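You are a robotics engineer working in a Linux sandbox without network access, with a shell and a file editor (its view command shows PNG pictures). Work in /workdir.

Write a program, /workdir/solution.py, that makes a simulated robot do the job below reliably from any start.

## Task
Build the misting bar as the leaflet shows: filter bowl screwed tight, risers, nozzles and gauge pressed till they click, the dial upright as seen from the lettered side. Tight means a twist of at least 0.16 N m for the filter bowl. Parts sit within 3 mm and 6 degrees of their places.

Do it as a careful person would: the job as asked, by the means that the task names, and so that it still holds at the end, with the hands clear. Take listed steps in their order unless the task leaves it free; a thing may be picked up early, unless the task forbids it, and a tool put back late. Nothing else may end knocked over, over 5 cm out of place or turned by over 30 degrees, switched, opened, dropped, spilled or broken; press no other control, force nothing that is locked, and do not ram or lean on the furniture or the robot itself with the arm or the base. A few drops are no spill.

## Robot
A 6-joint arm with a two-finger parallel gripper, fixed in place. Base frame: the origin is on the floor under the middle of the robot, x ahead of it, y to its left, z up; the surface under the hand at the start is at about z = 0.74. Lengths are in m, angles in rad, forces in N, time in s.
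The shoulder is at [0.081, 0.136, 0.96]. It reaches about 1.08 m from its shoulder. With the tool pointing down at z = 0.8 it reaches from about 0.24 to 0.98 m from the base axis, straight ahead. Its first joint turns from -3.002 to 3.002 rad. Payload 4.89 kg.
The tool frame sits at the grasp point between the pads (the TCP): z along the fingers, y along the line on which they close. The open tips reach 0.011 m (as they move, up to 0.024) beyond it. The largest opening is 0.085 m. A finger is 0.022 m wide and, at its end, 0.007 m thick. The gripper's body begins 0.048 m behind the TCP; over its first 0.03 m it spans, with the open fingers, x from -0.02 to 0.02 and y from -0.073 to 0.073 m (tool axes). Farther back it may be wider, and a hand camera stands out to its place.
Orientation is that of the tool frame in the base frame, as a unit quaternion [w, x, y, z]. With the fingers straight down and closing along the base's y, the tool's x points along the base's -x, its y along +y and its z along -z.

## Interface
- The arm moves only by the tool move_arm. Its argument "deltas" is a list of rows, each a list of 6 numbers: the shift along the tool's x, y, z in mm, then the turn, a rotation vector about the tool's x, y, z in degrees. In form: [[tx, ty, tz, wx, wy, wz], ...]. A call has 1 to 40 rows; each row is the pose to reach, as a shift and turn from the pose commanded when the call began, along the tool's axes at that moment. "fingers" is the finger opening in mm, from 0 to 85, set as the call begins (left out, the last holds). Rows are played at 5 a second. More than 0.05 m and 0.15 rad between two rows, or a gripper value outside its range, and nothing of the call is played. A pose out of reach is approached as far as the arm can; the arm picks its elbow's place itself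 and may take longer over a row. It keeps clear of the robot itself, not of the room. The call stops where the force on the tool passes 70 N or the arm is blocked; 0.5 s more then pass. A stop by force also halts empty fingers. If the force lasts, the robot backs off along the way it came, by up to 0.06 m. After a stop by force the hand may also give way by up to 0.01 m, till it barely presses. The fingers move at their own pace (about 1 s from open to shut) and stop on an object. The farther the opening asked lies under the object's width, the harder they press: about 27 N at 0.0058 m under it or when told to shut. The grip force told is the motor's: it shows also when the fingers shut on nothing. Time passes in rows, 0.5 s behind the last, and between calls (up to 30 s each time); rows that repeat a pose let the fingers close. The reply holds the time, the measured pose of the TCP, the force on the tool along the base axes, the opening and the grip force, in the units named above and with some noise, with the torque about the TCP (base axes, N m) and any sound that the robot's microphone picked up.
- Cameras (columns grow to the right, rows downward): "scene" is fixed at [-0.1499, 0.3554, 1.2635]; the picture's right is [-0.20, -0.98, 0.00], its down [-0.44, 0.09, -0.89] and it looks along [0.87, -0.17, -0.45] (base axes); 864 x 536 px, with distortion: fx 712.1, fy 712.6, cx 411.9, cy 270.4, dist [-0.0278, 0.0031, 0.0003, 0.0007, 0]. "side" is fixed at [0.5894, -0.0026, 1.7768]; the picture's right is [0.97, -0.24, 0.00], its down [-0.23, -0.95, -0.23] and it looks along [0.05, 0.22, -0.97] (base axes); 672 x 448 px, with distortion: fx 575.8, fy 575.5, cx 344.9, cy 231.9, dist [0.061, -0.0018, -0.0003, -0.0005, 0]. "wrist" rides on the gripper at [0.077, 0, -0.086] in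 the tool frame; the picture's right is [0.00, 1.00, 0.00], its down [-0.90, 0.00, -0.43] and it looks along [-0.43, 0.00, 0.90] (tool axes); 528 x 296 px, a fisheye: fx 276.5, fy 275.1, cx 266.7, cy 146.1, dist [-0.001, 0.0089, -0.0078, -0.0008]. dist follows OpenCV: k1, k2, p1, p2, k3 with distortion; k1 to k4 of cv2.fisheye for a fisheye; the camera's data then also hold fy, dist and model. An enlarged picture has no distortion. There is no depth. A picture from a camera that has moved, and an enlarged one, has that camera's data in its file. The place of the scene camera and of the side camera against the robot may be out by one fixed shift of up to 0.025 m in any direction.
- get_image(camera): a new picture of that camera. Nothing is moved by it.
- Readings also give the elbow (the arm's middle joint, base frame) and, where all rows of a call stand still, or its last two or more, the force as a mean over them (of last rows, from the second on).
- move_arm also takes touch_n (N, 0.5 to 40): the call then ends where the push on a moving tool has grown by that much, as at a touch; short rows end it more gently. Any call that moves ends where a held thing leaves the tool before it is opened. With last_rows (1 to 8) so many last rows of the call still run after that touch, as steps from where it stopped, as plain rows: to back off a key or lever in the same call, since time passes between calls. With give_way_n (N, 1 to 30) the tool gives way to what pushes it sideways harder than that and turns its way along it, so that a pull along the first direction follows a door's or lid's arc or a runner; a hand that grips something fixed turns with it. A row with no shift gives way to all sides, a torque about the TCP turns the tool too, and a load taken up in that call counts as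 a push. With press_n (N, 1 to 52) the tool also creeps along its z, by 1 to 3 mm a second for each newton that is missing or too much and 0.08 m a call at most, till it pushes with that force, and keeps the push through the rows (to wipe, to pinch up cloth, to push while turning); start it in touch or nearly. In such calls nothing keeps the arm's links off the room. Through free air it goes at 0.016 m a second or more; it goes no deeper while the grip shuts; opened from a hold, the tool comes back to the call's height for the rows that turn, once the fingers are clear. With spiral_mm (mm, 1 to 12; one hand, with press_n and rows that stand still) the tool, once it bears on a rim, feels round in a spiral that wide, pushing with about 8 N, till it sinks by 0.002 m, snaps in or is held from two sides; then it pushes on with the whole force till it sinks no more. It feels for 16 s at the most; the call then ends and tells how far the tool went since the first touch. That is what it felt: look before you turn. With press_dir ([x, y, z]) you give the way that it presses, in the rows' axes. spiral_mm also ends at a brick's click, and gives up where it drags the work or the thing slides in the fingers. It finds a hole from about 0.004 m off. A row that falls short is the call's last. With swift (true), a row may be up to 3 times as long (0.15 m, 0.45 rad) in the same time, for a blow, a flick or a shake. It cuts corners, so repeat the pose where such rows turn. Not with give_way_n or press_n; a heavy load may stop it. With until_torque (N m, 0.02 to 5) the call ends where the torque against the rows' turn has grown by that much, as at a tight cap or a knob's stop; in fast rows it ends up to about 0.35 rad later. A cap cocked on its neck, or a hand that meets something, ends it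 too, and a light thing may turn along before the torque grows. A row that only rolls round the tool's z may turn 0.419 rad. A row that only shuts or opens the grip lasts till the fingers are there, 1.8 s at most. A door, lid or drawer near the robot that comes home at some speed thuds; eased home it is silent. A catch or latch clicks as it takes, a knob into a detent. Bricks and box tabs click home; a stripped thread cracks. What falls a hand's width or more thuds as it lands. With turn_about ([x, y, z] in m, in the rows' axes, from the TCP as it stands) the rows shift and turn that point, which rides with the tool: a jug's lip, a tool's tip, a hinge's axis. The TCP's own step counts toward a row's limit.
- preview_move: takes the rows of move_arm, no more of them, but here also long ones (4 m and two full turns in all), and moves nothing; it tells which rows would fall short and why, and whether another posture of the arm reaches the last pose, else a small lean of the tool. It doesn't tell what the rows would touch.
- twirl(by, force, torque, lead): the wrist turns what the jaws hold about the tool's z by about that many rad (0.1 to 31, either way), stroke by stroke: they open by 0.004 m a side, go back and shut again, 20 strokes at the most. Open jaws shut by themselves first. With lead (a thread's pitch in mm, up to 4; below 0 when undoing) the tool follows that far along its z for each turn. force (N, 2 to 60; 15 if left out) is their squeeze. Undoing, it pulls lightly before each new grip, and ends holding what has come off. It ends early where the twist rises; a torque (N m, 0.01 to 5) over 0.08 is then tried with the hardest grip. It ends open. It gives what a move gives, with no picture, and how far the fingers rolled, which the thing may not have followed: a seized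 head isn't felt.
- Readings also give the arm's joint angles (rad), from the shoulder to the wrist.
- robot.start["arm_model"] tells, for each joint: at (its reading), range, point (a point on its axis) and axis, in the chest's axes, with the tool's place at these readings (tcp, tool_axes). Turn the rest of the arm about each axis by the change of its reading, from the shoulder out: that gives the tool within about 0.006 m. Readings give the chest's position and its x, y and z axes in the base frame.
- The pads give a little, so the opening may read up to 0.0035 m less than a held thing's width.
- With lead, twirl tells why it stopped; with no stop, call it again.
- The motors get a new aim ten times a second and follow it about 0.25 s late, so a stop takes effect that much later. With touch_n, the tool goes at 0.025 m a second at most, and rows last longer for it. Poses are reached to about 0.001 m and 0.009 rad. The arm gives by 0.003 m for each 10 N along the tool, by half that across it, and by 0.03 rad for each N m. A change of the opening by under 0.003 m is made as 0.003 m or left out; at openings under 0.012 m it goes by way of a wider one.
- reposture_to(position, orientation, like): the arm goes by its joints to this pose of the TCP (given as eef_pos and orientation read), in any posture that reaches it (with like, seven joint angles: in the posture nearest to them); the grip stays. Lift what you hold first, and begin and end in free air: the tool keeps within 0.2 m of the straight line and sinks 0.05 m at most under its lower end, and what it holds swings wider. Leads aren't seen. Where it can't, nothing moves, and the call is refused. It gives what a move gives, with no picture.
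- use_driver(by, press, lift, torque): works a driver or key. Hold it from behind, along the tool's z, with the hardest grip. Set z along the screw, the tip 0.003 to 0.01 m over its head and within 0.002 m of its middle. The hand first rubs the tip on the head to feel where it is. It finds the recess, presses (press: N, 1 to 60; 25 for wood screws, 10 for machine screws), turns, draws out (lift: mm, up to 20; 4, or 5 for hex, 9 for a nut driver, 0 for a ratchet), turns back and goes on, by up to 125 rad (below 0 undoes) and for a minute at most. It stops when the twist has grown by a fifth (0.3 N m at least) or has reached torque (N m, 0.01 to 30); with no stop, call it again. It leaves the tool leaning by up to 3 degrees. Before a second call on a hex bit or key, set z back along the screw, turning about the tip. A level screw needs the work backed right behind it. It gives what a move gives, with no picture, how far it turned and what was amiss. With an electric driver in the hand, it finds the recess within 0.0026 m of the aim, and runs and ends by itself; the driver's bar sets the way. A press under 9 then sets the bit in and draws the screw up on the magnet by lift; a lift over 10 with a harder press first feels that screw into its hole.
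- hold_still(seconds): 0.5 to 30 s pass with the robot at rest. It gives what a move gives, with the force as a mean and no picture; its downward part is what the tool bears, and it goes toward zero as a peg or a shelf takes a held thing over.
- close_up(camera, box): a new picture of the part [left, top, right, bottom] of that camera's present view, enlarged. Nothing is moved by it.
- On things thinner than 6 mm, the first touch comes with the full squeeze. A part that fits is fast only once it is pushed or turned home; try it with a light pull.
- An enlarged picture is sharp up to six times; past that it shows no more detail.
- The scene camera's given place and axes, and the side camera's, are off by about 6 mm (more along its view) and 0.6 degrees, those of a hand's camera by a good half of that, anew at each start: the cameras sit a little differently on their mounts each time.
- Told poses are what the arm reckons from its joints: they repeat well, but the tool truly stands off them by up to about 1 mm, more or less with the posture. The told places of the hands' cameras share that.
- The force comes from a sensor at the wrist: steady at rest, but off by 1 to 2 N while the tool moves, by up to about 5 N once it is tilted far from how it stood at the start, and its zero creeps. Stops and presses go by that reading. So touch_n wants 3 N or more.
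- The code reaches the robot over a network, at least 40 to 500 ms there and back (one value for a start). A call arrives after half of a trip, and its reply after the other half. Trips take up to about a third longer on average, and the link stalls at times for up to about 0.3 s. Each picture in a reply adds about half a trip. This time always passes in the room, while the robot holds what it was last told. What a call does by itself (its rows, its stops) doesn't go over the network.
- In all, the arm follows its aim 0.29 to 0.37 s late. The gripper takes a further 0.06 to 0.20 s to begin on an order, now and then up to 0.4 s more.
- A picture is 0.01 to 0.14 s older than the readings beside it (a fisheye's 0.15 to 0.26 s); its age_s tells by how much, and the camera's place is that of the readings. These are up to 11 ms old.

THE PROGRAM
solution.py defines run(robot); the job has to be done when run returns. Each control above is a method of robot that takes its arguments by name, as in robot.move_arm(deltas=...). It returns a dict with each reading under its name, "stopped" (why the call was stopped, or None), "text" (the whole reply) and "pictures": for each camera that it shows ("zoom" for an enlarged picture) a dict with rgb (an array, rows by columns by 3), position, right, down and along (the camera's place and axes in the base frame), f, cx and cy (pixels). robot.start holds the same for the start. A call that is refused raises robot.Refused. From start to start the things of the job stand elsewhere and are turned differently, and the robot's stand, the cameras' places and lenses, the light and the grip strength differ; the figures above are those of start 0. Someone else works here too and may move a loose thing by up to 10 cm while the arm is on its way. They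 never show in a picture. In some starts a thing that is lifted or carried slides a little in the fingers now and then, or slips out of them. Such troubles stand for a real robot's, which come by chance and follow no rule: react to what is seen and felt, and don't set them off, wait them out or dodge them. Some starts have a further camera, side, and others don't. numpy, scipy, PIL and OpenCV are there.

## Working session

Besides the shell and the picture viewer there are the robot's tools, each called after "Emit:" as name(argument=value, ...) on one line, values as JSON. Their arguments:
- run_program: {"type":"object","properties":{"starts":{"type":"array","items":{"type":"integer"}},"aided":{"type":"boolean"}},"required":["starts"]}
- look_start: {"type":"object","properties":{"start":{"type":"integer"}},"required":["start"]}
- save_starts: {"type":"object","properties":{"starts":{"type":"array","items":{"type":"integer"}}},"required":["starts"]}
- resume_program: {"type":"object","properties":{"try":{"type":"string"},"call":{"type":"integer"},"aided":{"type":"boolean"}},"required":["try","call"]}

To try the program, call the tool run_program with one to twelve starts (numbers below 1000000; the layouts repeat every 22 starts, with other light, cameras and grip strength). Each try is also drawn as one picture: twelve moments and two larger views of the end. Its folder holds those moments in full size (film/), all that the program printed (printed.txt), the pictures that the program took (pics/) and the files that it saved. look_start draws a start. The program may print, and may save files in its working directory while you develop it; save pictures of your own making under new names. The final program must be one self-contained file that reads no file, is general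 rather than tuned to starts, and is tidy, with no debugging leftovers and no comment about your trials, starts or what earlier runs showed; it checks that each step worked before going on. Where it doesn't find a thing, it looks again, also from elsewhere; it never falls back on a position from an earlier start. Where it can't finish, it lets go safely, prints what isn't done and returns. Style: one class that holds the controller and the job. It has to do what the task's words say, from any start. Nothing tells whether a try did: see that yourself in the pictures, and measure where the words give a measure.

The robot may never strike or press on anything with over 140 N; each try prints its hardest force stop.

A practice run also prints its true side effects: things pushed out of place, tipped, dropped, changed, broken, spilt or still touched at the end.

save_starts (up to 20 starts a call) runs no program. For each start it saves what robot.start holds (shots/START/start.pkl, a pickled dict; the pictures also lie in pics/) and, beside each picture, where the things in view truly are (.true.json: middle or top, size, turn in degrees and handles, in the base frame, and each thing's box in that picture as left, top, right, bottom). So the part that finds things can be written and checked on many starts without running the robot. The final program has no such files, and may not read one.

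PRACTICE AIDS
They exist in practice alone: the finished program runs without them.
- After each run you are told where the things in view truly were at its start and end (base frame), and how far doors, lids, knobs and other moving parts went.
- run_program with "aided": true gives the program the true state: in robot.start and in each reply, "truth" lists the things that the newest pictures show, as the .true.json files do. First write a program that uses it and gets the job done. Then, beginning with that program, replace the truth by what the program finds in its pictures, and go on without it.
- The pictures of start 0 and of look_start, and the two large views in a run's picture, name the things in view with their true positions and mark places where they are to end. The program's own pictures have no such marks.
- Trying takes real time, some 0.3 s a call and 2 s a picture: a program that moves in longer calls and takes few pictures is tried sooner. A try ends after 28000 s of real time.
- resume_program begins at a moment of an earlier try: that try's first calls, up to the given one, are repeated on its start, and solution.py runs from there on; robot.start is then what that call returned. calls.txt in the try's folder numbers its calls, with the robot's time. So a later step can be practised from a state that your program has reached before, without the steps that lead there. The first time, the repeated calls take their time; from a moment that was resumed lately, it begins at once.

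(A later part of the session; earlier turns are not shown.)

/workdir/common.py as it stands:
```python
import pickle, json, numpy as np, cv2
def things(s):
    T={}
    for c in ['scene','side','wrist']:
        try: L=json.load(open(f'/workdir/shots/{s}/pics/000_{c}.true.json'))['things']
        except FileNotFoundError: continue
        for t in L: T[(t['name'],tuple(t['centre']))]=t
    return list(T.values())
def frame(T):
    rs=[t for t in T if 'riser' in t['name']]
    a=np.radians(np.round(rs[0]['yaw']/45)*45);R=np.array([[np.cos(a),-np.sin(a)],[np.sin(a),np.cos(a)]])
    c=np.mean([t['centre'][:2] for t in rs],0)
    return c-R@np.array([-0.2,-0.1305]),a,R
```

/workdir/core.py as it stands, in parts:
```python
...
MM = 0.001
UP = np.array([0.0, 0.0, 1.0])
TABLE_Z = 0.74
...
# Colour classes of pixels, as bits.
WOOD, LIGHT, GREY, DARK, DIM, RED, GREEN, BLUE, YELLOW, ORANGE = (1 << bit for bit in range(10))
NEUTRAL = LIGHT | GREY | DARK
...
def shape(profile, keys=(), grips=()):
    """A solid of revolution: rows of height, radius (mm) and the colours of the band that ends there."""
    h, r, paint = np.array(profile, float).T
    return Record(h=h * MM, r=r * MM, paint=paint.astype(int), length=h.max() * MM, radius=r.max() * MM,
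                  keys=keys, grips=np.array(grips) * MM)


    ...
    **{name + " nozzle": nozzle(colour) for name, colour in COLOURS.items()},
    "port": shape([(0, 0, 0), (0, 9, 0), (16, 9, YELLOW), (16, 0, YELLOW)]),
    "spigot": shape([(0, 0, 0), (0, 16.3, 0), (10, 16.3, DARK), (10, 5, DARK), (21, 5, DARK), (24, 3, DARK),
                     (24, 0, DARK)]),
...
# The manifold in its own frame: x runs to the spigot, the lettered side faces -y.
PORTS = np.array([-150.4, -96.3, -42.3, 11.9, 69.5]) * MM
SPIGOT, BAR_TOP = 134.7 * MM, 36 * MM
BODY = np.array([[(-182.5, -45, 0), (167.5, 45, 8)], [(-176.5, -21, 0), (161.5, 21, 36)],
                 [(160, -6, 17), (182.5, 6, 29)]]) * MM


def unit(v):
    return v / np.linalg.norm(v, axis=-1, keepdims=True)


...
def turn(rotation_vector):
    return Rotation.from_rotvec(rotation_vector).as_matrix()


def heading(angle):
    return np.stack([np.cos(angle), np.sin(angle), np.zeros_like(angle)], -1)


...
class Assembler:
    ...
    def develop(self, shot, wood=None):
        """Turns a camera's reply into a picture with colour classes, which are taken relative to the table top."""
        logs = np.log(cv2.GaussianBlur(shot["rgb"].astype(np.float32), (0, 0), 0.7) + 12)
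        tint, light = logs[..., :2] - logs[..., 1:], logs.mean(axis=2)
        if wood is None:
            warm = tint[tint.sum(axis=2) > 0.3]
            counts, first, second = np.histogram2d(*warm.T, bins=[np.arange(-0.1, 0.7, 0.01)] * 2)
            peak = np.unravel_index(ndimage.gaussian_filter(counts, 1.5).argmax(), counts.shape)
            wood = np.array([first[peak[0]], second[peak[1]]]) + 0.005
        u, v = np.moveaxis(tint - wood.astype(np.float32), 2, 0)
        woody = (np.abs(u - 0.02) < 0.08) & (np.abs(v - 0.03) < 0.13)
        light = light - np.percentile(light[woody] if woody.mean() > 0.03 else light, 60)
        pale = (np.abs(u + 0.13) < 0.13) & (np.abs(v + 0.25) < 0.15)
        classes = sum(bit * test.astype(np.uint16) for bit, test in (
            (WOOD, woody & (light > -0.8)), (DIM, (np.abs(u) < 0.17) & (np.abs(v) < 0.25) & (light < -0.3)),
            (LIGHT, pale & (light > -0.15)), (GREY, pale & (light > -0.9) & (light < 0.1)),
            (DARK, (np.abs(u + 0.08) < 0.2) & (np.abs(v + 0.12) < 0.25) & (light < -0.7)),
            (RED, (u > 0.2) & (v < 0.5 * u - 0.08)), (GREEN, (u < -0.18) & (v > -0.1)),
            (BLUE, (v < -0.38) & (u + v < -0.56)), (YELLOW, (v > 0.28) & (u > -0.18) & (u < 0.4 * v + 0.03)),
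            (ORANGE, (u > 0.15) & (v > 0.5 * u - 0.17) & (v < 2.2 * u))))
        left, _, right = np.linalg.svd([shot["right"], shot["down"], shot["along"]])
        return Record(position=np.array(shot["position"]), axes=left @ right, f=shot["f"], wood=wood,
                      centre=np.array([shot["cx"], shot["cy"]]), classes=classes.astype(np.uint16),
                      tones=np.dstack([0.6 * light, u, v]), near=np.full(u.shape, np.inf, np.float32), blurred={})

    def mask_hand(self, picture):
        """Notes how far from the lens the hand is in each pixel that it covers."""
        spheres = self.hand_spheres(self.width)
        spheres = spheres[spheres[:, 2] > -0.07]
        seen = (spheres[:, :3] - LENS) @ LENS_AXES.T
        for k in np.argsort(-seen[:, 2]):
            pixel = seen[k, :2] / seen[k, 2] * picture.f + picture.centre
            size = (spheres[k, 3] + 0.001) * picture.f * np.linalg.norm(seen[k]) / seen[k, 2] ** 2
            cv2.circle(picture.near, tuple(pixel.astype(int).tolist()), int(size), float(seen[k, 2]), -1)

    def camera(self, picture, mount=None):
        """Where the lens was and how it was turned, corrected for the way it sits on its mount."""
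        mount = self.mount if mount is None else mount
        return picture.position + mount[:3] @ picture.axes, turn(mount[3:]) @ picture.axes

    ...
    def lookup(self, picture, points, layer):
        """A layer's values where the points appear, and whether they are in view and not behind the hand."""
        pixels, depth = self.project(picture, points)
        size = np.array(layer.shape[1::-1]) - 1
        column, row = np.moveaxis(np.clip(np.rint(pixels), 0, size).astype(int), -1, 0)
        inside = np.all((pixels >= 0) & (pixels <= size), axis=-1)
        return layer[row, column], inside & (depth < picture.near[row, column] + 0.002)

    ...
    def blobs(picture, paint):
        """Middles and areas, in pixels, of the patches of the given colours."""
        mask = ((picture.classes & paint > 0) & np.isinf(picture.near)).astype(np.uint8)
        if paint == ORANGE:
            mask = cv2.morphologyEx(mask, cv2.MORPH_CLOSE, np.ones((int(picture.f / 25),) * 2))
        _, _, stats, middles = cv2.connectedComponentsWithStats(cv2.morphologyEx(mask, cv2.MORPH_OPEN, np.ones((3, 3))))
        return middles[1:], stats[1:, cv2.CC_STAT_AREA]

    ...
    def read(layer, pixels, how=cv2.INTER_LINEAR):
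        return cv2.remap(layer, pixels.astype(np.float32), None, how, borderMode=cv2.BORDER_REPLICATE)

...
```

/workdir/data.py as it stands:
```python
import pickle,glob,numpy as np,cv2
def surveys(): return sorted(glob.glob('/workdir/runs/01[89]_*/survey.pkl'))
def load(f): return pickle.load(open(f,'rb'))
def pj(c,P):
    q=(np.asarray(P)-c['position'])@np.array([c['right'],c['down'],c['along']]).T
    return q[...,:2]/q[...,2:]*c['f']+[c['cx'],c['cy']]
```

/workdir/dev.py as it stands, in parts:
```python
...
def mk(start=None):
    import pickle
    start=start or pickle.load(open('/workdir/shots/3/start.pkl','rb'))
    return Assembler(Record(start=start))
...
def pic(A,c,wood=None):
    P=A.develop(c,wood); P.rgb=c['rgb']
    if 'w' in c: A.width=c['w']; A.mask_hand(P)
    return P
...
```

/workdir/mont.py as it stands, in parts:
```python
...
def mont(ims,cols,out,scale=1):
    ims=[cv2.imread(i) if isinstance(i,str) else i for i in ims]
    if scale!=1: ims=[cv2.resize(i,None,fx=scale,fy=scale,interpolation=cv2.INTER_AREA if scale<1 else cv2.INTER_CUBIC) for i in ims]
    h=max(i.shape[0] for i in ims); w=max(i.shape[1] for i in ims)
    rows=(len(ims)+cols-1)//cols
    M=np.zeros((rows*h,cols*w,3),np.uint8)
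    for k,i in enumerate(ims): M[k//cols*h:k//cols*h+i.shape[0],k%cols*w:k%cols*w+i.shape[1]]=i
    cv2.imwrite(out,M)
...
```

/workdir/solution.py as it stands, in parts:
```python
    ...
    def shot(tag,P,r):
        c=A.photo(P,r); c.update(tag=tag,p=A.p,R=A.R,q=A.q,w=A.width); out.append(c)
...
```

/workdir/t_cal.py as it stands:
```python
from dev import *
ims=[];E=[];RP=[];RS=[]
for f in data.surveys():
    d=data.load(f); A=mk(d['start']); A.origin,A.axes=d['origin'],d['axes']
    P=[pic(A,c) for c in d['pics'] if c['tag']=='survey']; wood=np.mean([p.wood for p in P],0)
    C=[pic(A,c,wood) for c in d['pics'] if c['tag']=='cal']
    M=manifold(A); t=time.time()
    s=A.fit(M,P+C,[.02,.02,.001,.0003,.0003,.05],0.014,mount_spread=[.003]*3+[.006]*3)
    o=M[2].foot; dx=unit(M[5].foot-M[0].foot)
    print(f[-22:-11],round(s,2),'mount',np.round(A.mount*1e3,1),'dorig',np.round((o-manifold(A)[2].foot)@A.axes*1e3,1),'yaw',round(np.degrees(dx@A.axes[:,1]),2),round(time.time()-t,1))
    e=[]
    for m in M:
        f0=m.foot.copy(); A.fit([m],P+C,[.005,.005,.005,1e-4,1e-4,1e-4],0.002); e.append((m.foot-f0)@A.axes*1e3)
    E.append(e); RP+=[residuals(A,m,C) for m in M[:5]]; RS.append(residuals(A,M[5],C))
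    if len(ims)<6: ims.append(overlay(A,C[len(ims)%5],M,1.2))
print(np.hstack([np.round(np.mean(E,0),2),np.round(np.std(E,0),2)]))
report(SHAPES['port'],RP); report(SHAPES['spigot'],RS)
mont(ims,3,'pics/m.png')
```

View /workdir/start0/pics/000_scene.png

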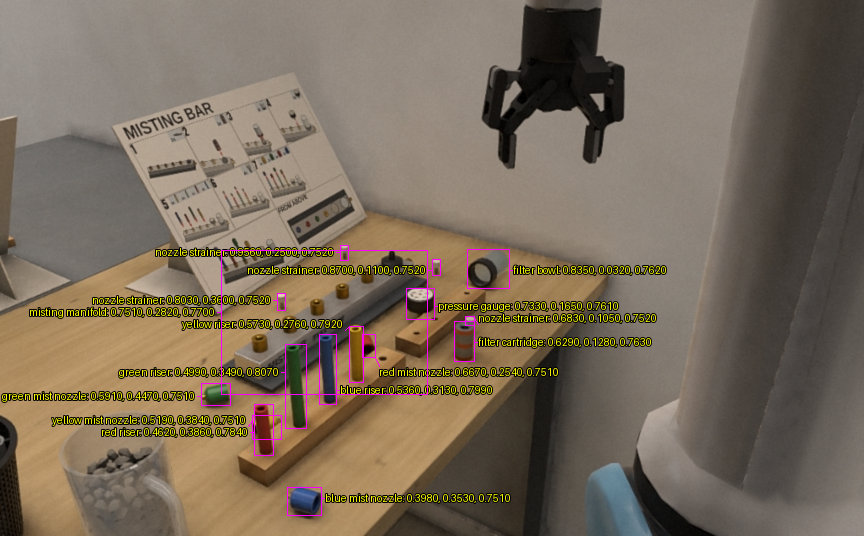

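```bash
cd /workdir; cat mont.py; cat show.sh; ls runs | tail -30; python -c "
import data
d=data.load(data.surveys()[0])
for t in d['truth']: print(t)
print(d['start'].keys()); print({k:{kk:(v.shape if hasattr(v,'shape') else v) for kk,v in p.items()} for k,p in d['start']['pictures'].items()})
"
```

```text
import sys, cv2, numpy as np
def mont(ims,cols,out,scale=1):
    ims=[cv2.imread(i) if isinstance(i,str) else i for i in ims]
    if scale!=1: ims=[cv2.resize(i,None,fx=scale,fy=scale,interpolation=cv2.INTER_AREA if scale<1 else cv2.INTER_CUBIC) for i in ims]
    h=max(i.shape[0] for i in ims); w=max(i.shape[1] for i in ims)
    rows=(len(ims)+cols-1)//cols
    M=np.zeros((rows*h,cols*w,3),np.uint8)
    for k,i in enumerate(ims): M[k//cols*h:k//cols*h+i.shape[0],k%cols*w:k%cols*w+i.shape[1]]=i
    cv2.imwrite(out,M)
if __name__=='__main__':
    mont(sys.argv[3:],int(sys.argv[1]),'/workdir/pics/m.png',float(sys.argv[2]))
#!/bin/bash
# show.sh [n zooms] [cols] [scale]
d=$(ls -d /workdir/runs/* | tail -1); cd $d; cut -c1-400 printed.txt | tail -${4:-40}; tail -1 calls.txt
[ -n "$1" ] && cd pics && python3 /workdir/mont.py ${2:-3} ${3:-0.6} $(ls *_zoom.png | tail -$1)
003_start0
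004_start0
005_start3
006_start3
007_start3
008_start3
009_start3
010_start3
011_start3
012_start3
013_start3
014_start3
015_start3
016_start3
017_start3
018_start101
018_start102
019_start103
019_start104
019_start105
019_start106
019_start107
019_start108
019_start109
019_start110
019_start111
019_start112
{'name': 'nozzle strainer', 'centre': [0.251, -0.381, 0.752], 'size': [0.012, 0.012, 0.024], 'yaw': -137.0, 'tilt': 0, 'foot_top_z': [0.74, 0.764]}
{'name': 'nozzle strainer', 'centre': [0.457, -0.572, 0.752], 'size': [0.012, 0.012, 0.024], 'yaw': -69.0, 'tilt': 0, 'foot_top_z': [0.74, 0.764]}
{'name': 'nozzle strainer', 'centre': [0.104, -0.523, 0.752], 'size': [0.012, 0.012, 0.024], 'yaw': -12.0, 'tilt': 0, 'foot_top_z': [0.74, 0.764]}
{'name': 'nozzle strainer', 'centre': [0.155, -0.926, 0.752], 'size': [0.012, 0.012, 0.024], 'yaw': -153.0, 'tilt': 0, 'foot_top_z': [0.74, 0.764]}
{'name': 'filter cartridge', 'centre': [0.037, -0.623, 0.763], 'size': [0.024, 0.024, 0.046], 'yaw': -129.0, 'tilt': 0, 'foot_top_z': [0.74, 0.786]}
{'name': 'blue riser', 'centre': [0.277, -0.501, 0.799], 'size': [0.014, 0.014, 0.099], 'yaw': -135.0, 'tilt': 0, 'foot_top_z': [0.75, 0.849]}
{'name': 'blue mist nozzle', 'centre': [0.485, -0.507, 0.751], 'size': [0.022, 0.022, 0.031], 'yaw': 9.0, 'tilt': 90, 'foot_top_z': [0.74, 0.762]}
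{'name': 'red riser', 'centre': [0.351, -0.427, 0.784], 'size': [0.014, 0.014, 0.069], 'yaw': -135.0, 'tilt': 0, 'foot_top_z': [0.75, 0.819]}
{'name': 'red mist nozzle', 'centre': [0.523, -0.578, 0.751], 'size': [0.022, 0.022, 0.031], 'yaw': -54.0, 'tilt': 90, 'foot_top_z': [0.74, 0.762]}
{'name': 'green riser', 'centre': [0.314, -0.464, 0.807], 'size': [0.014, 0.014, 0.114], 'yaw': -135.0, 'tilt': 0, 'foot_top_z': [0.75, 0.864]}
{'name': 'green mist nozzle', 'centre': [0.345, -0.806, 0.751], 'size': [0.022, 0.022, 0.031], 'yaw': 65.0, 'tilt': 90, 'foot_top_z': [0.74, 0.762]}
{'name': 'yellow riser', 'centre': [0.241, -0.537, 0.792], 'size': [0.014, 0.014, 0.084], 'yaw': -135.0, 'tilt': 0, 'foot_top_z': [0.75, 0.834]}
{'name': 'yellow mist nozzle', 'centre': [0.61, -0.715, 0.751], 'size': [0.022, 0.022, 0.031], 'yaw': -58.0, 'tilt': 90, 'foot_top_z': [0.74, 0.762]}
{'name': 'pressure gauge', 'centre': [0.375, -0.755, 0.761], 'size': [0.04, 0.04, 0.042], 'yaw': 55.0, 'tilt': 0, 'foot_top_z': [0.74, 0.782]}
{'name': 'filter bowl', 'centre': [0.071, -0.895, 0.762], 'size': [0.045, 0.045, 0.066], 'yaw': 96.0, 'tilt': 92, 'foot_top_z': [0.738, 0.786]}
{'name': 'pumice jug', 'centre': [0.458, -0.329, 0.803], 'size': [0.123, 0.084, 0.125], 'yaw': 135.0, 'tilt': 0, 'foot_top_z': [0.74, 0.865], 'handles': [[0.419, -0.291, 0.811]]}
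dict_keys(['stopped', 'text', 'clock', 'eef_pos', 'orientation', 'force', 'torque', 'gripper_width', 'gripper_force', 'joint angles', 'elbow', 'chest position', 'chest axes', 'truth', 'pictures', 'arm_model'])
{'scene': {'position': (3,), 'right': (3,), 'down': (3,), 'along': (3,), 'f': 685.2, 'cx': 411.9, 'cy': 270.4, 'fy': 685.7, 'dist': (5,), 'model': 'radial', 'age_s': 0.068, 'rgb': (536, 864, 3)}, 'wrist': {'position': (3,), 'right': (3,), 'down': (3,), 'along': (3,), 'f': 276.5, 'cx': 266.7, 'cy': 146.1, 'fy': 275.1, 'dist': (4,), 'model': 'fisheye', 'age_s': 0.229, 'rgb': (296, 528, 3)}, 'side': {'position': (3,), 'right': (3,), 'down': (3,), 'along': (3,), 'f': 570.6, 'cx': 344.9, 'cy': 231.9, 'fy': 570.3, 'dist': (5,), 'model': 'radial', 'age_s': 0.074, 'rgb': (448, 672, 3)}}
```

```bash
cd /workdir; python - <<'E'
import re
s=open('core.py').read()
s=s.replace('PORTS = np.array([-150.4, -96.3, -42.3, 11.9, 69.5]) * MM','PORTS = np.array([-152.5, -97.5, -42.5, 12.5, 70.5]) * MM')
s=s.replace('SPIGOT, BAR_TOP = 134.7 * MM','SPIGOT, BAR_TOP = 134.5 * MM')
s=s.replace('"port": shape([(0, 0, 0), (0, 9, 0), (16, 9, YELLOW), (16, 0, YELLOW)])','"port": shape([(0, 0, 0), (0, 9.2, 0), (16, 9.2, YELLOW), (16, 0, YELLOW)])')
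s=s.replace('''shape([(0, 0, 0), (0, 16.3, 0), (10, 16.3, DARK), (10, 5, DARK), (21, 5, DARK), (24, 3, DARK),''','''shape([(0, 0, 0), (0, 16.8, 0), (9, 16.8, DARK), (9, 4.9, DARK), (21, 4.9, DARK), (24, 3, DARK),''')
open('core.py','w').write(s)
E
python t_cal.py
```

```text
18_start101 0.56 mount [-0.9 -0.9  3.2 -0.1 -0.9 -0.9] dorig [-0.8 -1.4 -0.7] yaw 0.01 1.1
18_start102 0.54 mount [-2.1 -0.3  1.3  1.4  2.1 -4.6] dorig [ 0.5 -0.7 -1.4] yaw 0.04 0.7
19_start103 0.54 mount [-2.8  0.   1.9  1.  10.7 -3.1] dorig [-0.2 -1.  -0.6] yaw 0.05 0.7
19_start104 0.52 mount [ 2.4  0.  -4.3 -4.2 -4.5 -3.2] dorig [-1.1  0.4 -0.3] yaw 0.04 1.0
19_start105 0.59 mount [ 0.1 -0.1 -2.1  5.9  2.4 -6.7] dorig [-0.3  1.9  0.9] yaw 0.0 0.8
19_start106 0.56 mount [-1.1  0.9  3.  -2.2 -4.5 -2. ] dorig [-1.8 -1.2 -0.6] yaw 0.06 0.7
19_start107 0.53 mount [-0.7  5.6  1.6  1.9 -2.5 -3.9] dorig [-0.7 -1.5 -0.5] yaw 0.03 1.1
19_start108 0.55 mount [ 3.1 -1.3 -5.5  0.1  3.4 -0.1] dorig [-0.2 -0.3 -0.4] yaw 0.11 1.1
19_start109 0.59 mount [ 6.3 -2.8 -7.8 -4.4  2.9  5.9] dorig [-0.3 -1.9 -1.2] yaw -0.05 1.0
19_start110 0.57 mount [-6.3 -2.4  5.7  0.7  4.4  9.2] dorig [-0.6 -0.9 -1.3] yaw -0.04 0.7
19_start111 0.65 mount [ 0.5 -4.2 -5.5  6.6 -2.8  0.1] dorig [-0.6  0.3 -0.9] yaw 0.0 1.1
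19_start112 0.5 mount [-2.   5.1 -6.3 -5.2  1.9  1.7] dorig [-0.8  0.3 -0. ] yaw -0.05 0.7
[[ 0.01  0.08 -0.31  0.07  0.1   0.29]
 [ 0.02 -0.01 -0.12  0.04  0.08  0.21]
 [ 0.08  0.07 -0.29  0.07  0.06  0.21]
 [-0.01 -0.01 -0.02  0.05  0.04  0.13]
 [-0.06  0.01  0.07  0.02  0.05  0.24]
 [ 0.01 -0.04  0.52  0.07  0.06  0.19]]
   ('rim', 1) 0.0 9.2 n 2930 dh,dr [0.28 0.05] w 0.82
   ('rim', 2) 16.0 9.2 n 5301 dh,dr [-0.16  0.15] w 0.75
   ('side', 2) 16.0 9.2 n 2981 dh,dr [-0.   -0.02] w 0.72
   ('rim', 1) 0.0 16.8 n 856 dh,dr [ 0.7  -0.05] w 0.85
   ('rim', 2) 9.0 16.8 n 1728 dh,dr [-0.58  0.04] w 0.73
   ('rim', 3) 9.0 4.9 n 392 dh,dr [ 0.59 -0.12] w 0.83
   ('rim', 4) 21.0 4.9 n 606 dh,dr [-0.1   0.18] w 0.57
   ('rim', 5) 24.0 3.0 n 432 dh,dr [-0.18  0.07] w 0.72
   ('side', 2) 9.0 16.8 n 432 dh,dr [-0. -0.] w 0.85
   ('side', 4) 21.0 4.9 n 576 dh,dr [ 0.   -0.07] w 0.75
   ('side', 5) 24.0 3.0 n 12 dh,dr [0.01 0.02] w 0.9
```

```bash
cd /workdir; python - <<'E'
s=open('core.py').read()
s=s.replace('''WOOD, LIGHT, GREY, DARK, DIM, RED, GREEN, BLUE, YELLOW, ORANGE = (1 << bit for bit in range(10))''',
'''WOOD, LIGHT, GREY, DARK, DIM, RED, GREEN, BLUE, YELLOW, ORANGE, SEEN = (1 << bit for bit in range(11))''')
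s=s.replace('''                 [(160, -6, 17), (182.5, 6, 29)]]) * MM
''','''                 [(160, -6, 17), (182.5, 6, 29)]]) * MM

# The map of the bench, in the manifold's frame.
MAP_CORNER, MAP_SIZE, CELL = np.array([-0.66, -0.45]), (400, 300), 3 * MM
''')
s=s.replace('''            (ORANGE, (u > 0.15) & (v > 0.5 * u - 0.17) & (v < 2.2 * u))))''','''            (ORANGE, (u > 0.15) & (v > 0.5 * u - 0.17) & (v < 2.2 * u)), (SEEN, shot["rgb"].any(axis=2))))''')
s=s.replace('''            cv2.circle(picture.near, tuple(pixel.astype(int).tolist()), int(size), float(seen[k, 2]), -1)
''','''            cv2.circle(picture.near, tuple(pixel.astype(int).tolist()), int(size), float(seen[k, 2]), -1)
''')
s+='''
    # ---- finding the bench ----

    def bench(self, x, y, z=0.0):
        """A point of the manifold's frame in the base frame."""
        return self.origin + np.stack(np.broadcast_arrays(x, y, z), -1) @ self.axes.T

    def spot_manifold(self, picture):
        """Looks for the row of brass ports that ends in the black spigot; returns a score, the origin and the axes."""
        eye, rays = self.rays(picture, self.blobs(picture, YELLOW)[0])
        level = TABLE_Z + BAR_TOP + 0.010
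        rays = rays[rays[:, 2] < -0.1]
        spots = eye + rays * (level - eye[2]) / rays[:, 2:]
        span = spots[None] - spots[:, None]
        steps = PORTS[None] - PORTS[:, None]
        misfit = np.abs(np.linalg.norm(span, axis=2)[:, :, None, None] - steps)
        first, second, port, _ = np.nonzero((misfit < 0.07 * steps) & (steps > 0.1))
        if not len(first):
            return 0.0, None, None
        along = unit(span[first, second])
        origins = spots[first] - PORTS[port, None] * along
        marks = np.array([(x, 0, YELLOW) for x in PORTS] + [(SPIGOT + x, -0.004, DARK) for x in (-0.008, 0, 0.008)]
                         + [(x + 0.027, -0.012, LIGHT | GREY) for x in PORTS])
        points = origins[:, None] + marks[:, :1] * along[:, None] + marks[:, 1:2] * UP
        classes, seen = self.lookup(picture, points, picture.classes)
        hits = seen & (classes & marks[:, 2].astype(int) > 0)
        scores = np.prod([0.1 + 0.9 * group.mean(axis=1) for group in np.split(hits, [5, 8], axis=1)], axis=0)
        best = np.argmax(scores)
        return scores[best], np.r_[origins[best, :2], TABLE_Z], np.column_stack([along[best], np.cross(UP, along[best]), UP])

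    def flatten(self, picture, layer, height):
        """A layer of the picture as a map of the bench, for what lies at the given height."""
        eye, axes = self.camera(picture)
        lens = np.array([[picture.f, 0, picture.centre[0]], [0, picture.f, picture.centre[1]], [0, 0, 1]])
        plane = np.column_stack([CELL * self.axes[:, :2], self.bench(*MAP_CORNER, height) - eye])
        return cv2.warpPerspective(layer, lens @ axes @ plane, MAP_SIZE, flags=cv2.INTER_NEAREST | cv2.WARP_INVERSE_MAP)
'''
open('core.py','w').write(s)
E
cat > t_find.py <<'E'
from dev import *
import pickle
from common import things,frame
def undist(c):
    K=np.array([[c['f'],0,c['cx']],[0,c['fy'],c['cy']],[0,0,1]]); K2=K.copy(); K2[1,1]=c['f']
    if c['model']=='fisheye': return None
    return dict(c,rgb=cv2.undistort(c['rgb'],K,np.array(c['dist']),None,K2))
for s in range(26):
    st=pickle.load(open(f'shots/{s}/start.pkl','rb')); A=mk(st); o,a,R=frame(things(s))
    r=[]
    for cam in ['scene','side']:
        if cam not in st['pictures']: continue
        P=A.develop(undist(st['pictures'][cam])); sc,O,ax=A.spot_manifold(P)
        r.append((cam,round(sc,2))+((np.round((O[:2]-o)*1e3),round(np.degrees(np.arcsin(np.cross(heading(a),ax[:,0])[2]))),round(heading(a)@ax[:,0])) if sc else ()))
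    print(s,r)
for f in data.surveys():
    d=data.load(f); A=mk(d['start']); P=pic(A,d['pics'][0]); sc,O,ax=A.spot_manifold(P)
    print(f[-22:-11],d['pics'][0]['tag'],P.rgb.shape,round(sc,2),np.round((O-d['origin'])*1e3) if sc else None,np.round(ax[:,0]@d['axes'],2) if sc else None)
E
python t_find.py
```

```text
0 [('scene', np.float64(1.0), array([-32.,   6.]), -1, 1), ('side', np.float64(0.0), array([-166.,  -43.]), -16, 1)]
1 [('scene', np.float64(1.0), array([ -6., -13.]), 1, 1), ('side', np.float64(0.0), array([-253.,  -39.]), 40, -1)]
2 [('scene', np.float64(1.0), array([ 7., -7.]), -2, 1), ('side', 0.0)]
3 [('scene', np.float64(1.0), array([ 0., -1.]), 0, 1), ('side', 0.0)]
4 [('scene', np.float64(0.1), array([18.,  1.]), 0, 1), ('side', np.float64(0.82), array([25.,  6.]), -2, 1)]
5 [('scene', np.float64(0.29), array([-98., 118.]), 56, -1), ('side', np.float64(1.0), array([  1., -15.]), 0, 1)]
6 [('scene', np.float64(1.0), array([ 8., 16.]), 1, 1), ('side', np.float64(0.05), array([-246., -189.]), -25, -1)]
7 [('scene', np.float64(0.64), array([-10.,   1.]), 1, 1), ('side', np.float64(0.01), array([ -70., -175.]), 48, -1)]
8 [('scene', np.float64(0.47), array([ 25., 137.]), 0, -1), ('side', 0.0)]
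9 [('scene', np.float64(1.0), array([-18.,  -0.]), 1, 1), ('side', np.float64(0.32), array([-3., -8.]), 0, 1)]
10 [('scene', np.float64(1.0), array([ 5., -1.]), -1, 1), ('side', np.float64(0.7), array([ 9., -4.]), -1, 1)]
11 [('scene', np.float64(1.0), array([-29.,  -1.]), 0, 1), ('side', np.float64(0.45), array([-2., 25.]), 0, 1)]
12 [('scene', np.float64(1.0), array([ -4., -14.]), 0, 1), ('side', np.float64(0.05), array([-48.,   8.]), -32, 1)]
13 [('scene', np.float64(0.32), array([38., 63.]), 0, -1), ('side', 0.0)]
14 [('scene', np.float64(1.0), array([  8., -22.]), 0, 1), ('side', np.float64(0.02), array([ 17., -56.]), 34, 1)]
15 [('scene', np.float64(1.0), array([4., 9.]), 1, 1), ('side', np.float64(0.82), array([-5., 20.]), 0, 1)]
16 [('scene', np.float64(1.0), array([ 5., 10.]), 0, 1), ('side', np.float64(0.2), array([16., -2.]), -1, 1)]
17 [('scene', np.float64(1.0), array([-13.,   8.]), 0, 1), ('side', np.float64(0.01), array([-118.,  -55.]), -79, 0)]
18 [('scene', np.float64(1.0), array([-33.,   0.]), -1, 1), ('side', np.float64(0.0), array([-188.,  -71.]), -33, 1)]
19 [('scene', np.float64(1.0), array([-18.,  -6.]), -1, 1), ('side', np.float64(0.01), array([-198.,  -87.]), -14, 1)]
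20 [('scene', np.float64(1.0), array([-29.,  -7.]), -1, 1), ('side', 0.0)]
21 [('scene', np.float64(1.0), array([-3., 21.]), 0, 1), ('side', np.float64(0.45), array([-9.,  8.]), 1, 1)]
22 [('scene', np.float64(0.82), array([28.,  9.]), 2, 1), ('side', np.float64(0.0), array([-193.,   36.]), 14, -1)]
23 [('scene', np.float64(0.82), array([-9.,  3.]), 0, 1), ('side', np.float64(0.03), array([-72., -79.]), -34, -1)]
24 [('scene', np.float64(1.0), array([-19.,  14.]), 0, 1), ('side', np.float64(1.0), array([-11.,  10.]), 0, 1)]
25 [('scene', np.float64(1.0), array([ 11., -15.]), 0, 1), ('side', np.float64(0.01), array([  29., -117.]), 36, -1)]
18_start101 wide (528, 528, 3) 0.01 [248.  47.   0.] [-0.34  0.94  0.  ]
18_start102 wide (528, 528, 3) 0.0 [-163.  -75.    0.] [ 0.61 -0.8   0.  ]
19_start103 wide (528, 528, 3) 0.02 [-32. -31.   0.] [0.82 0.57 0.  ]
19_start104 wide (528, 528, 3) 0.0 None None
19_start105 wide (528, 528, 3) 0.08 [-90.  72.   0.] [0.68 0.73 0.  ]
19_start106 wide (528, 528, 3) 0.01 [-240.  -29.    0.] [-0.72  0.69  0.  ]
19_start107 wide (528, 528, 3) 0.0 [ -93. -150.    0.] [ 0.93 -0.36  0.  ]
19_start108 wide (528, 528, 3) 0.01 [-274. -104.    0.] [-0.99  0.17  0.  ]
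19_start109 wide (528, 528, 3) 0.0 [145. 170.   0.] [-0.68  0.74  0.  ]
19_start110 wide (528, 528, 3) 0.02 [-182.  108.    0.] [0.56 0.83 0.  ]
19_start111 wide (528, 528, 3) 0.03 [ 10. -45.   0.] [0.83 0.56 0.  ]
19_start112 wide (528, 528, 3) 0.0 None None
```

```bash
cd /workdir; cat > t_v.py <<'E'
from dev import *
import pickle
def undist(c):
    K=np.array([[c['f'],0,c['cx']],[0,c['fy'],c['cy']],[0,0,1]]); K2=K.copy(); K2[1,1]=c['f']
    return dict(c,rgb=cv2.undistort(c['rgb'],K,np.array(c['dist']),None,K2))
ims=[]
for s in (4,5,8,13):
    st=pickle.load(open(f'shots/{s}/start.pkl','rb')); ims.append(cv2.resize(st['pictures']['scene']['rgb'][...,::-1],None,fx=.61,fy=.61,interpolation=cv2.INTER_AREA))
for f in data.surveys()[:2]:
    d=data.load(f); ims.append(d['pics'][0]['rgb'][100:428,:,::-1])
mont(ims,3,'pics/m.png')
E
python t_v.py
```

```text
(no output)
```

View /workdir/pics/m.png

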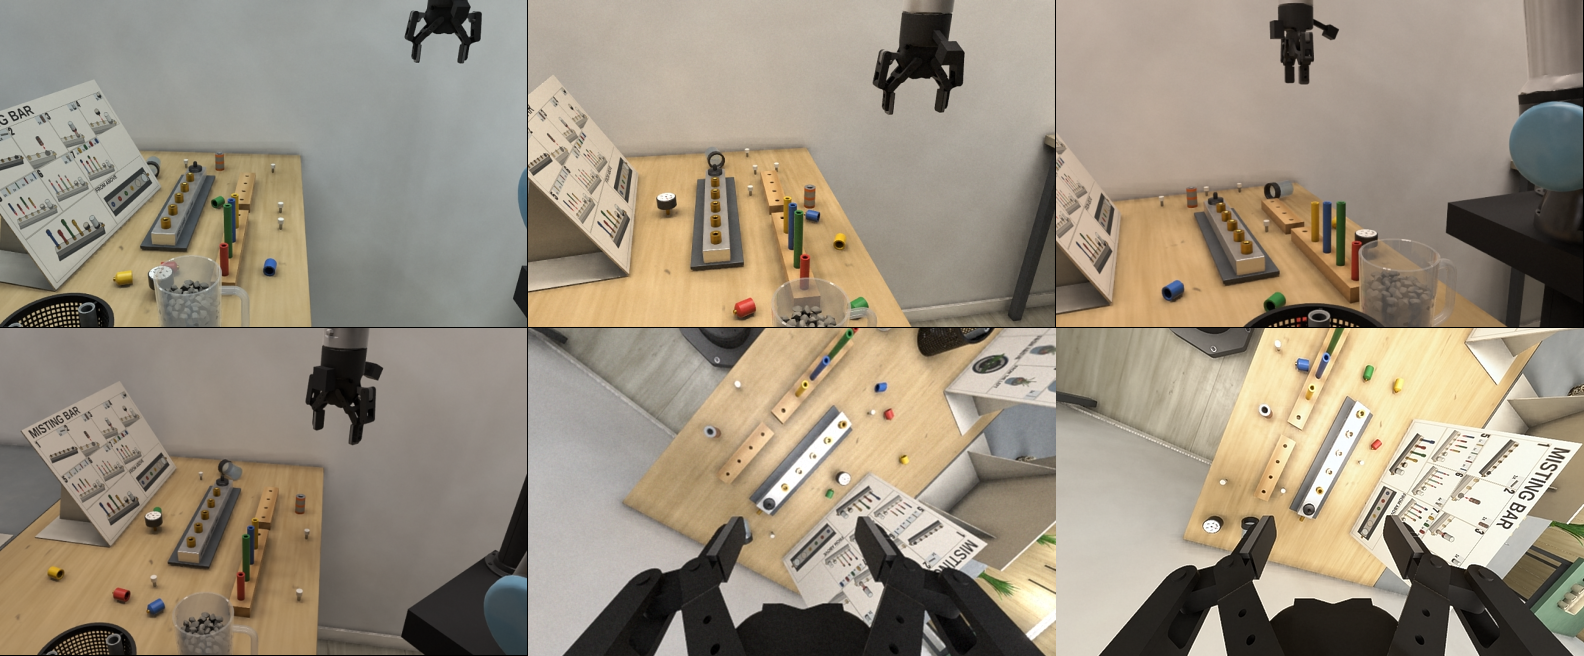

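```bash
cd /workdir; python - <<'E'
s=open('core.py').read()
a=s.index('    def spot_manifold'); b=s.index('    def flatten')
s=s[:a]+'''    def spot_manifold(self, picture):
        """Looks for the row of brass ports on its grey plate; returns a score from 0 to 1, the origin and the axes."""
        pixels = np.argwhere(picture.classes & YELLOW)[:, ::-1]
        eye, rays = self.rays(picture, pixels)
        rays = rays[rays[:, 2] < -0.1]
        if not len(rays):
            return 0.0, self.origin, self.axes
        middle_ports = eye + rays * (TABLE_Z + BAR_TOP + 0.010 - eye[2]) / rays[:, 2:]
        middle_ports = np.unique(np.round(middle_ports / CELL), axis=0) * CELL
        axes = turn(np.radians(np.arange(0, 360, 2))[:, None] * UP)
        origins = (middle_ports * [1, 1, 0] + TABLE_Z * UP)[:, None] - PORTS[2] * axes[:, :, 0]
        origins, axes = origins.reshape(-1, 3), np.tile(axes, (len(middle_ports), 1, 1))
        scores = np.ones(len(origins))
        for paint, marks in (
                (YELLOW, [(x + side, side, 0.046) for x in PORTS for side in (-0.004, 0.004)]),
                (DARK, [(SPIGOT + x, y, 0.042) for x in (-0.008, 0.008) for y in (-0.008, 0.008)]),
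                (NEUTRAL, [(x, y, 0.008) for x in np.linspace(-0.175, 0.16, 8) for y in (-0.038, 0.038)]),
                (WOOD, [(x, y, 0.0) for x in np.linspace(-0.175, 0.16, 8) for y in (-0.06, 0.06)]),
                (WOOD, [(x, y, 0.0) for x in (-0.2, -0.22) for y in (-0.035, 0, 0.035)])):
            points = origins[:, None] + np.array(marks) @ axes.transpose(0, 2, 1)
            classes, seen = self.lookup(picture, points, picture.classes)
            scores *= 0.2 + 0.8 * np.mean(seen & (classes & paint > 0), axis=1)
            best = np.argsort(-scores)[:4000]
            origins, axes, scores = origins[best], axes[best], scores[best]
        return scores[0], origins[0], axes[0]

'''+s[b:]
open('core.py','w').write(s)
s=open('t_find.py').read()
s=s.replace("['scene','side']","['scene']").replace("d['pics'][0]","d['pics'][1]").replace("round(sc,2)","round(float(sc),2)")
open('t_find.py','w').write(s)
E
time python t_find.py
```

```text
0 [('scene', 0.52, array([-23.,   9.]), -1, 1)]
1 [('scene', 0.52, array([  3., -25.]), 2, 1)]
2 [('scene', 0.35, array([  6., -12.]), 0, 1)]
3 [('scene', 0.42, array([5., 6.]), -1, 1)]
4 [('scene', 0.87, array([27.,  5.]), 0, 1)]
5 [('scene', 1.0, array([-20.,  -9.]), -2, 1)]
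6 [('scene', 0.51, array([ 6., 15.]), 2, 1)]
7 [('scene', 0.46, array([-11.,   3.]), 0, 1)]
8 [('scene', 1.0, array([25., 17.]), 0, 1)]
9 [('scene', 0.85, array([-11.,  -6.]), 0, 1)]
10 [('scene', 0.86, array([13., -7.]), 0, 1)]
11 [('scene', 0.52, array([-25.,  -3.]), 2, 1)]
12 [('scene', 0.81, array([ 7., -4.]), 0, 1)]
13 [('scene', 1.0, array([-22.,  -1.]), -1, 1)]
14 [('scene', 0.45, array([ 13., -21.]), 0, 1)]
15 [('scene', 0.49, array([13.,  4.]), -1, 1)]
16 [('scene', 0.38, array([ 8., 14.]), 2, 1)]
17 [('scene', 0.7, array([-3., 18.]), 0, 1)]
18 [('scene', 0.82, array([-34.,   6.]), 0, 1)]
19 [('scene', 0.27, array([-11.,   3.]), 0, 1)]
20 [('scene', 0.31, array([-26.,  -6.]), 2, 1)]
21 [('scene', 0.54, array([ 2., 26.]), -1, 1)]
22 [('scene', 0.26, array([34.,  6.]), -1, 1)]
23 [('scene', 0.55, array([-18.,  -1.]), -2, 1)]
24 [('scene', 0.46, array([-9.,  4.]), 0, 1)]
25 [('scene', 0.87, array([ 17., -12.]), -1, 1)]
18_start101 survey (528, 528, 3) 0.07 [44. 41.  0.] [ 1.   -0.02  0.  ]
18_start102 survey (528, 528, 3) 0.08 [68. 45.  0.] [-0.1   0.99  0.  ]
19_start103 survey (528, 528, 3) 0.11 [ 81. -18.   0.] [0.05 1.   0.  ]
19_start104 survey (528, 528, 3) 0.09 [83. 42.  0.] [0.21 0.98 0.  ]
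19_start105 survey (528, 528, 3) 0.09 [-36. 110.   0.] [0.79 0.62 0.  ]
19_start106 survey (528, 528, 3) 0.15 [110.   4.   0.] [0.99 0.1  0.  ]
19_start107 survey (528, 528, 3) 0.08 [19. -6.  0.] [-1.  0.  0.]
19_start108 survey (528, 528, 3) 0.09 [31. -3.  0.] [-1.    0.03  0.  ]
19_start109 survey (528, 528, 3) 0.07 [16. 12.  0.] [-1.    0.05  0.  ]
19_start110 survey (528, 528, 3) 0.1 [-39.  49.   0.] [ 1.   -0.05  0.  ]
19_start111 survey (528, 528, 3) 0.68 [4. 1. 0.] [1. 0. 0.]
19_start112 survey (528, 528, 3) 0.17 [-160.  111.    0.] [ 0.59 -0.81  0.  ]
real	0m10.116s
user	0m9.514s
sys	0m0.833s
```

```bash
cd /workdir; cat >> dev.py <<'E'
def showclasses(P):
    im=np.full(P.classes.shape+(3,),(90,0,90),np.uint8)
    for bit,c in ((DIM,(0,70,110)),(WOOD,(120,170,200)),(GREY,(130,130,130)),(LIGHT,(255,255,255)),(DARK,(0,0,0)),(ORANGE,(0,128,255)),(RED,(0,0,255)),(GREEN,(0,200,0)),(BLUE,(255,0,0)),(YELLOW,(0,255,255))):
        im[P.classes&bit>0]=c
    return im
E
cat > t_v.py <<'E'
from dev import *
ims=[];cl=[]
for f in data.surveys()[0:12:4]:
    d=data.load(f); A=mk(d['start']); P=pic(A,d['pics'][1]); ims.append(P.rgb[...,::-1]); cl.append(showclasses(P))
mont(ims+cl,3,'pics/m.png')
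E
python t_v.py
```

```text
(no output)
```

View /workdir/pics/m.png

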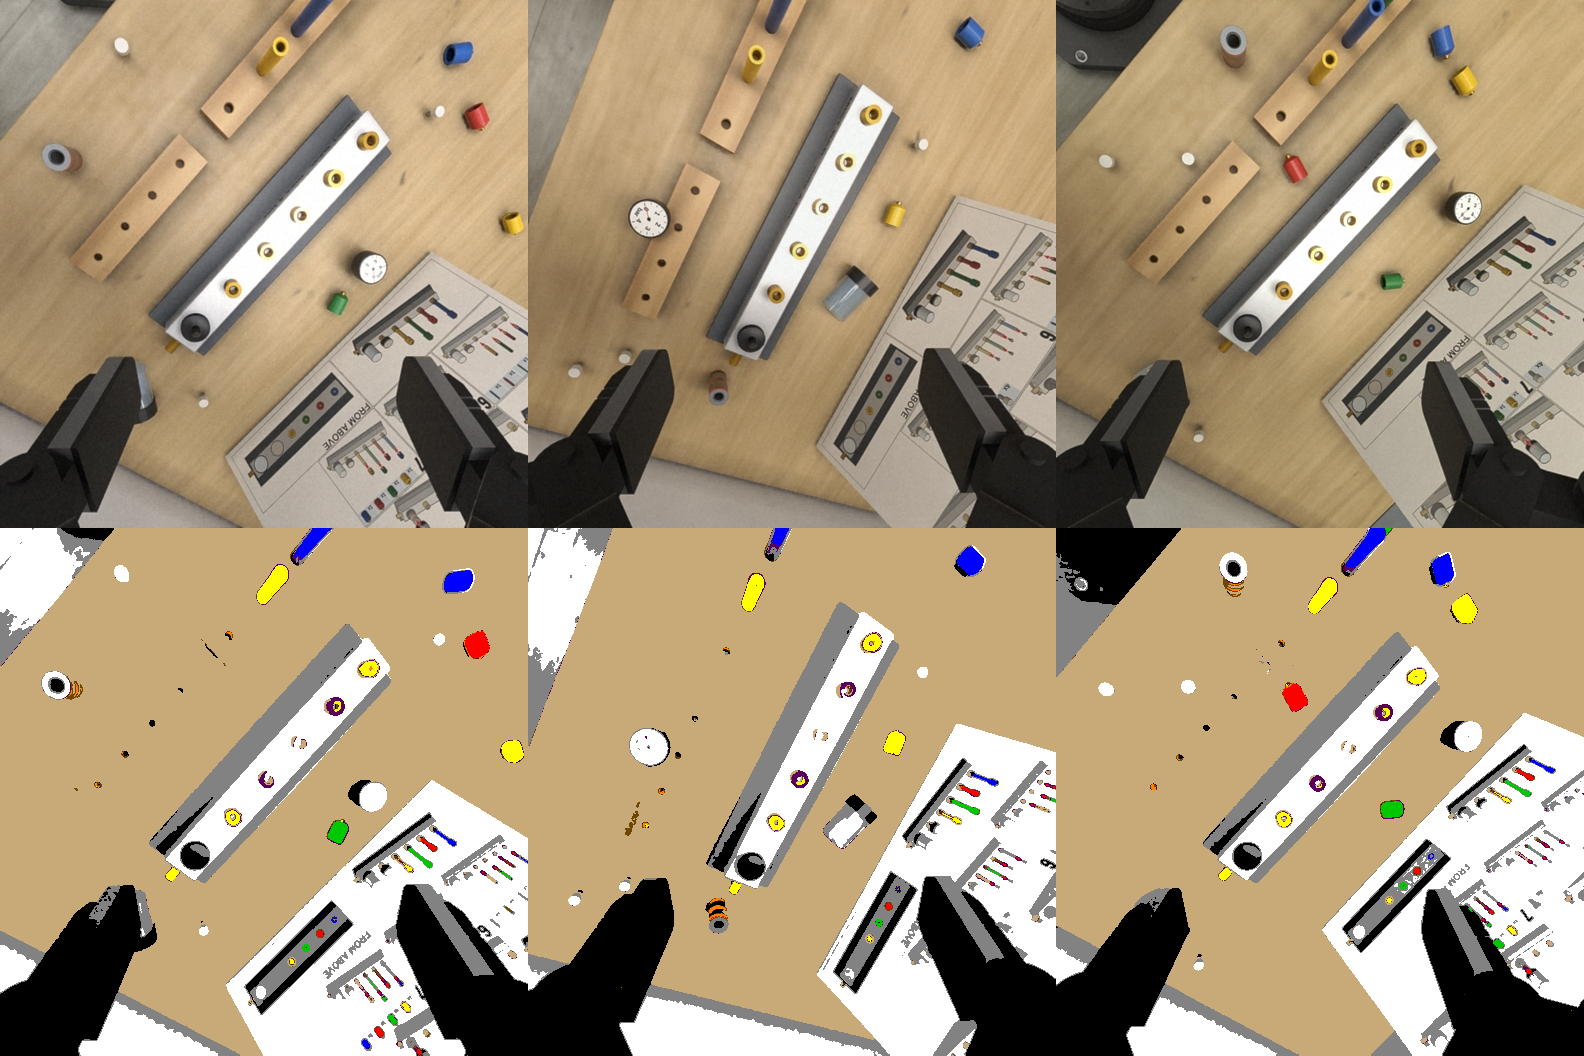

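```bash
cd /workdir; python - <<'E'
s=open('core.py').read()
a=s.index('    def spot_manifold'); b=s.index('    def flatten')
s=s[:a]+'''    def spot_manifold(self, picture):
        """Looks for the row of brass ports on its grey plate; returns a score from 0 to 1, the origin and the axes."""
        eye, rays = self.rays(picture, np.argwhere(picture.classes & YELLOW)[:, ::-1])
        rays = rays[rays[:, 2] < -0.1]
        if not len(rays):
            return 0.0, self.origin, self.axes
        brass = eye + rays * (TABLE_Z + BAR_TOP + 0.010 - eye[2]) / rays[:, 2:]
        brass = np.unique(np.round(brass / 0.006), axis=0) * [0.006, 0.006, 0] + TABLE_Z * UP
        brass = brass[::len(brass) // 500 + 1]
        angles = np.radians(np.arange(0, 360, 2))
        origins = brass[:, None, None] - PORTS[:, None, None] * heading(angles)
        origins, angles = origins.reshape(-1, 3), np.resize(angles, origins.size // 3)
        scores = np.ones(len(origins))
        for paint, floor, marks in (
                (NEUTRAL, 0.1, [(x, y, 0.008) for x in np.linspace(-0.175, 0.16, 4) for y in (-0.038, 0.038)]),
                (WOOD, 0.2, [(x, y, 0.0) for x in np.linspace(-0.175, 0.16, 8) for y in (-0.057, 0.057)]),
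                (YELLOW, 0.3, [(x + side, side, 0.046) for x in PORTS for side in (-0.005, 0.005)]),
                (DARK, 0.2, [(SPIGOT + x, y, 0.042) for x in (-0.008, 0.008) for y in (-0.008, 0.008)]),
                (WOOD, 0.4, [(x, y, 0.0) for x in (-0.2, -0.22) for y in (-0.035, 0, 0.035)])):
            x, y, z = np.array(marks).T[:, :, None, None]
            points = origins + x * heading(angles) + y * heading(angles + np.pi / 2) + z * UP
            classes, seen = self.lookup(picture, points, picture.classes)
            scores *= floor + (1 - floor) * np.mean(seen & (classes & paint > 0), axis=0)
            best = np.argsort(-scores)[:len(scores) // 4 + 1]
            origins, angles, scores = origins[best], angles[best], scores[best]
        return scores[0], origins[0], turn(angles[0] * UP)

'''+s[b:]
open('core.py','w').write(s)
E
time python t_find.py
```

```text
0 [('scene', 0.4, array([-39.,   4.]), 1, 1)]
1 [('scene', 0.38, array([  2., -21.]), 2, 1)]
2 [('scene', 0.36, array([3., 3.]), 0, 1)]
3 [('scene', 0.54, array([5., 1.]), -1, 1)]
4 [('scene', 0.9, array([30.,  2.]), 0, 1)]
5 [('scene', 1.0, array([-24., -10.]), 0, 1)]
6 [('scene', 0.59, array([ 6., 13.]), 2, 1)]
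7 [('scene', 0.46, array([-15.,  -0.]), 0, 1)]
8 [('scene', 1.0, array([25., 15.]), 0, 1)]
9 [('scene', 0.78, array([-15.,  -3.]), 0, 1)]
10 [('scene', 0.86, array([ 18., -10.]), 0, 1)]
11 [('scene', 0.55, array([-23.,   8.]), 0, 1)]
12 [('scene', 0.84, array([  2., -10.]), 0, 1)]
13 [('scene', 1.0, array([-14.,  10.]), -1, 1)]
14 [('scene', 0.54, array([  6., -25.]), 2, 1)]
15 [('scene', 0.6, array([-1.,  8.]), -1, 1)]
16 [('scene', 0.43, array([ 8., 14.]), -2, 1)]
17 [('scene', 0.75, array([-5., 18.]), 0, 1)]
18 [('scene', 0.74, array([-35.,   6.]), 0, 1)]
19 [('scene', 0.24, array([-12.,   3.]), 0, 1)]
20 [('scene', 0.37, array([-24.,  -7.]), 2, 1)]
21 [('scene', 0.56, array([-6., 18.]), 1, 1)]
22 [('scene', 0.34, array([29.,  7.]), 1, 1)]
23 [('scene', 0.59, array([-17.,  -2.]), 0, 1)]
24 [('scene', 0.5, array([-9., 10.]), 0, 1)]
25 [('scene', 0.9, array([ 15., -19.]), 1, 1)]
18_start101 survey (528, 528, 3) 0.41 [6. 5. 0.] [1.   0.02 0.  ]
18_start102 survey (528, 528, 3) 0.32 [ 3. -0.  0.] [1. 0. 0.]
19_start103 survey (528, 528, 3) 0.58 [-2.  1.  0.] [1.   0.02 0.  ]
19_start104 survey (528, 528, 3) 0.58 [ 5. -3.  0.] [1. 0. 0.]
19_start105 survey (528, 528, 3) 0.51 [-1. -0.  0.] [1. 0. 0.]
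19_start106 survey (528, 528, 3) 0.44 [ 5. -0.  0.] [1. 0. 0.]
19_start107 survey (528, 528, 3) 0.35 [-2. -2.  0.] [ 1.   -0.03  0.  ]
19_start108 survey (528, 528, 3) 0.44 [ 4. -5.  0.] [1.   0.03 0.  ]
19_start109 survey (528, 528, 3) 0.51 [-7. -7.  0.] [ 1.   -0.02  0.  ]
19_start110 survey (528, 528, 3) 0.4 [-3. 10.  0.] [ 1.   -0.02  0.  ]
19_start111 survey (528, 528, 3) 0.72 [ 3. -2.  0.] [1. 0. 0.]
19_start112 survey (528, 528, 3) 0.35 [4. 2. 0.] [ 1.   -0.03  0.  ]
real	0m20.608s
user	0m24.454s
sys	0m2.651s
```

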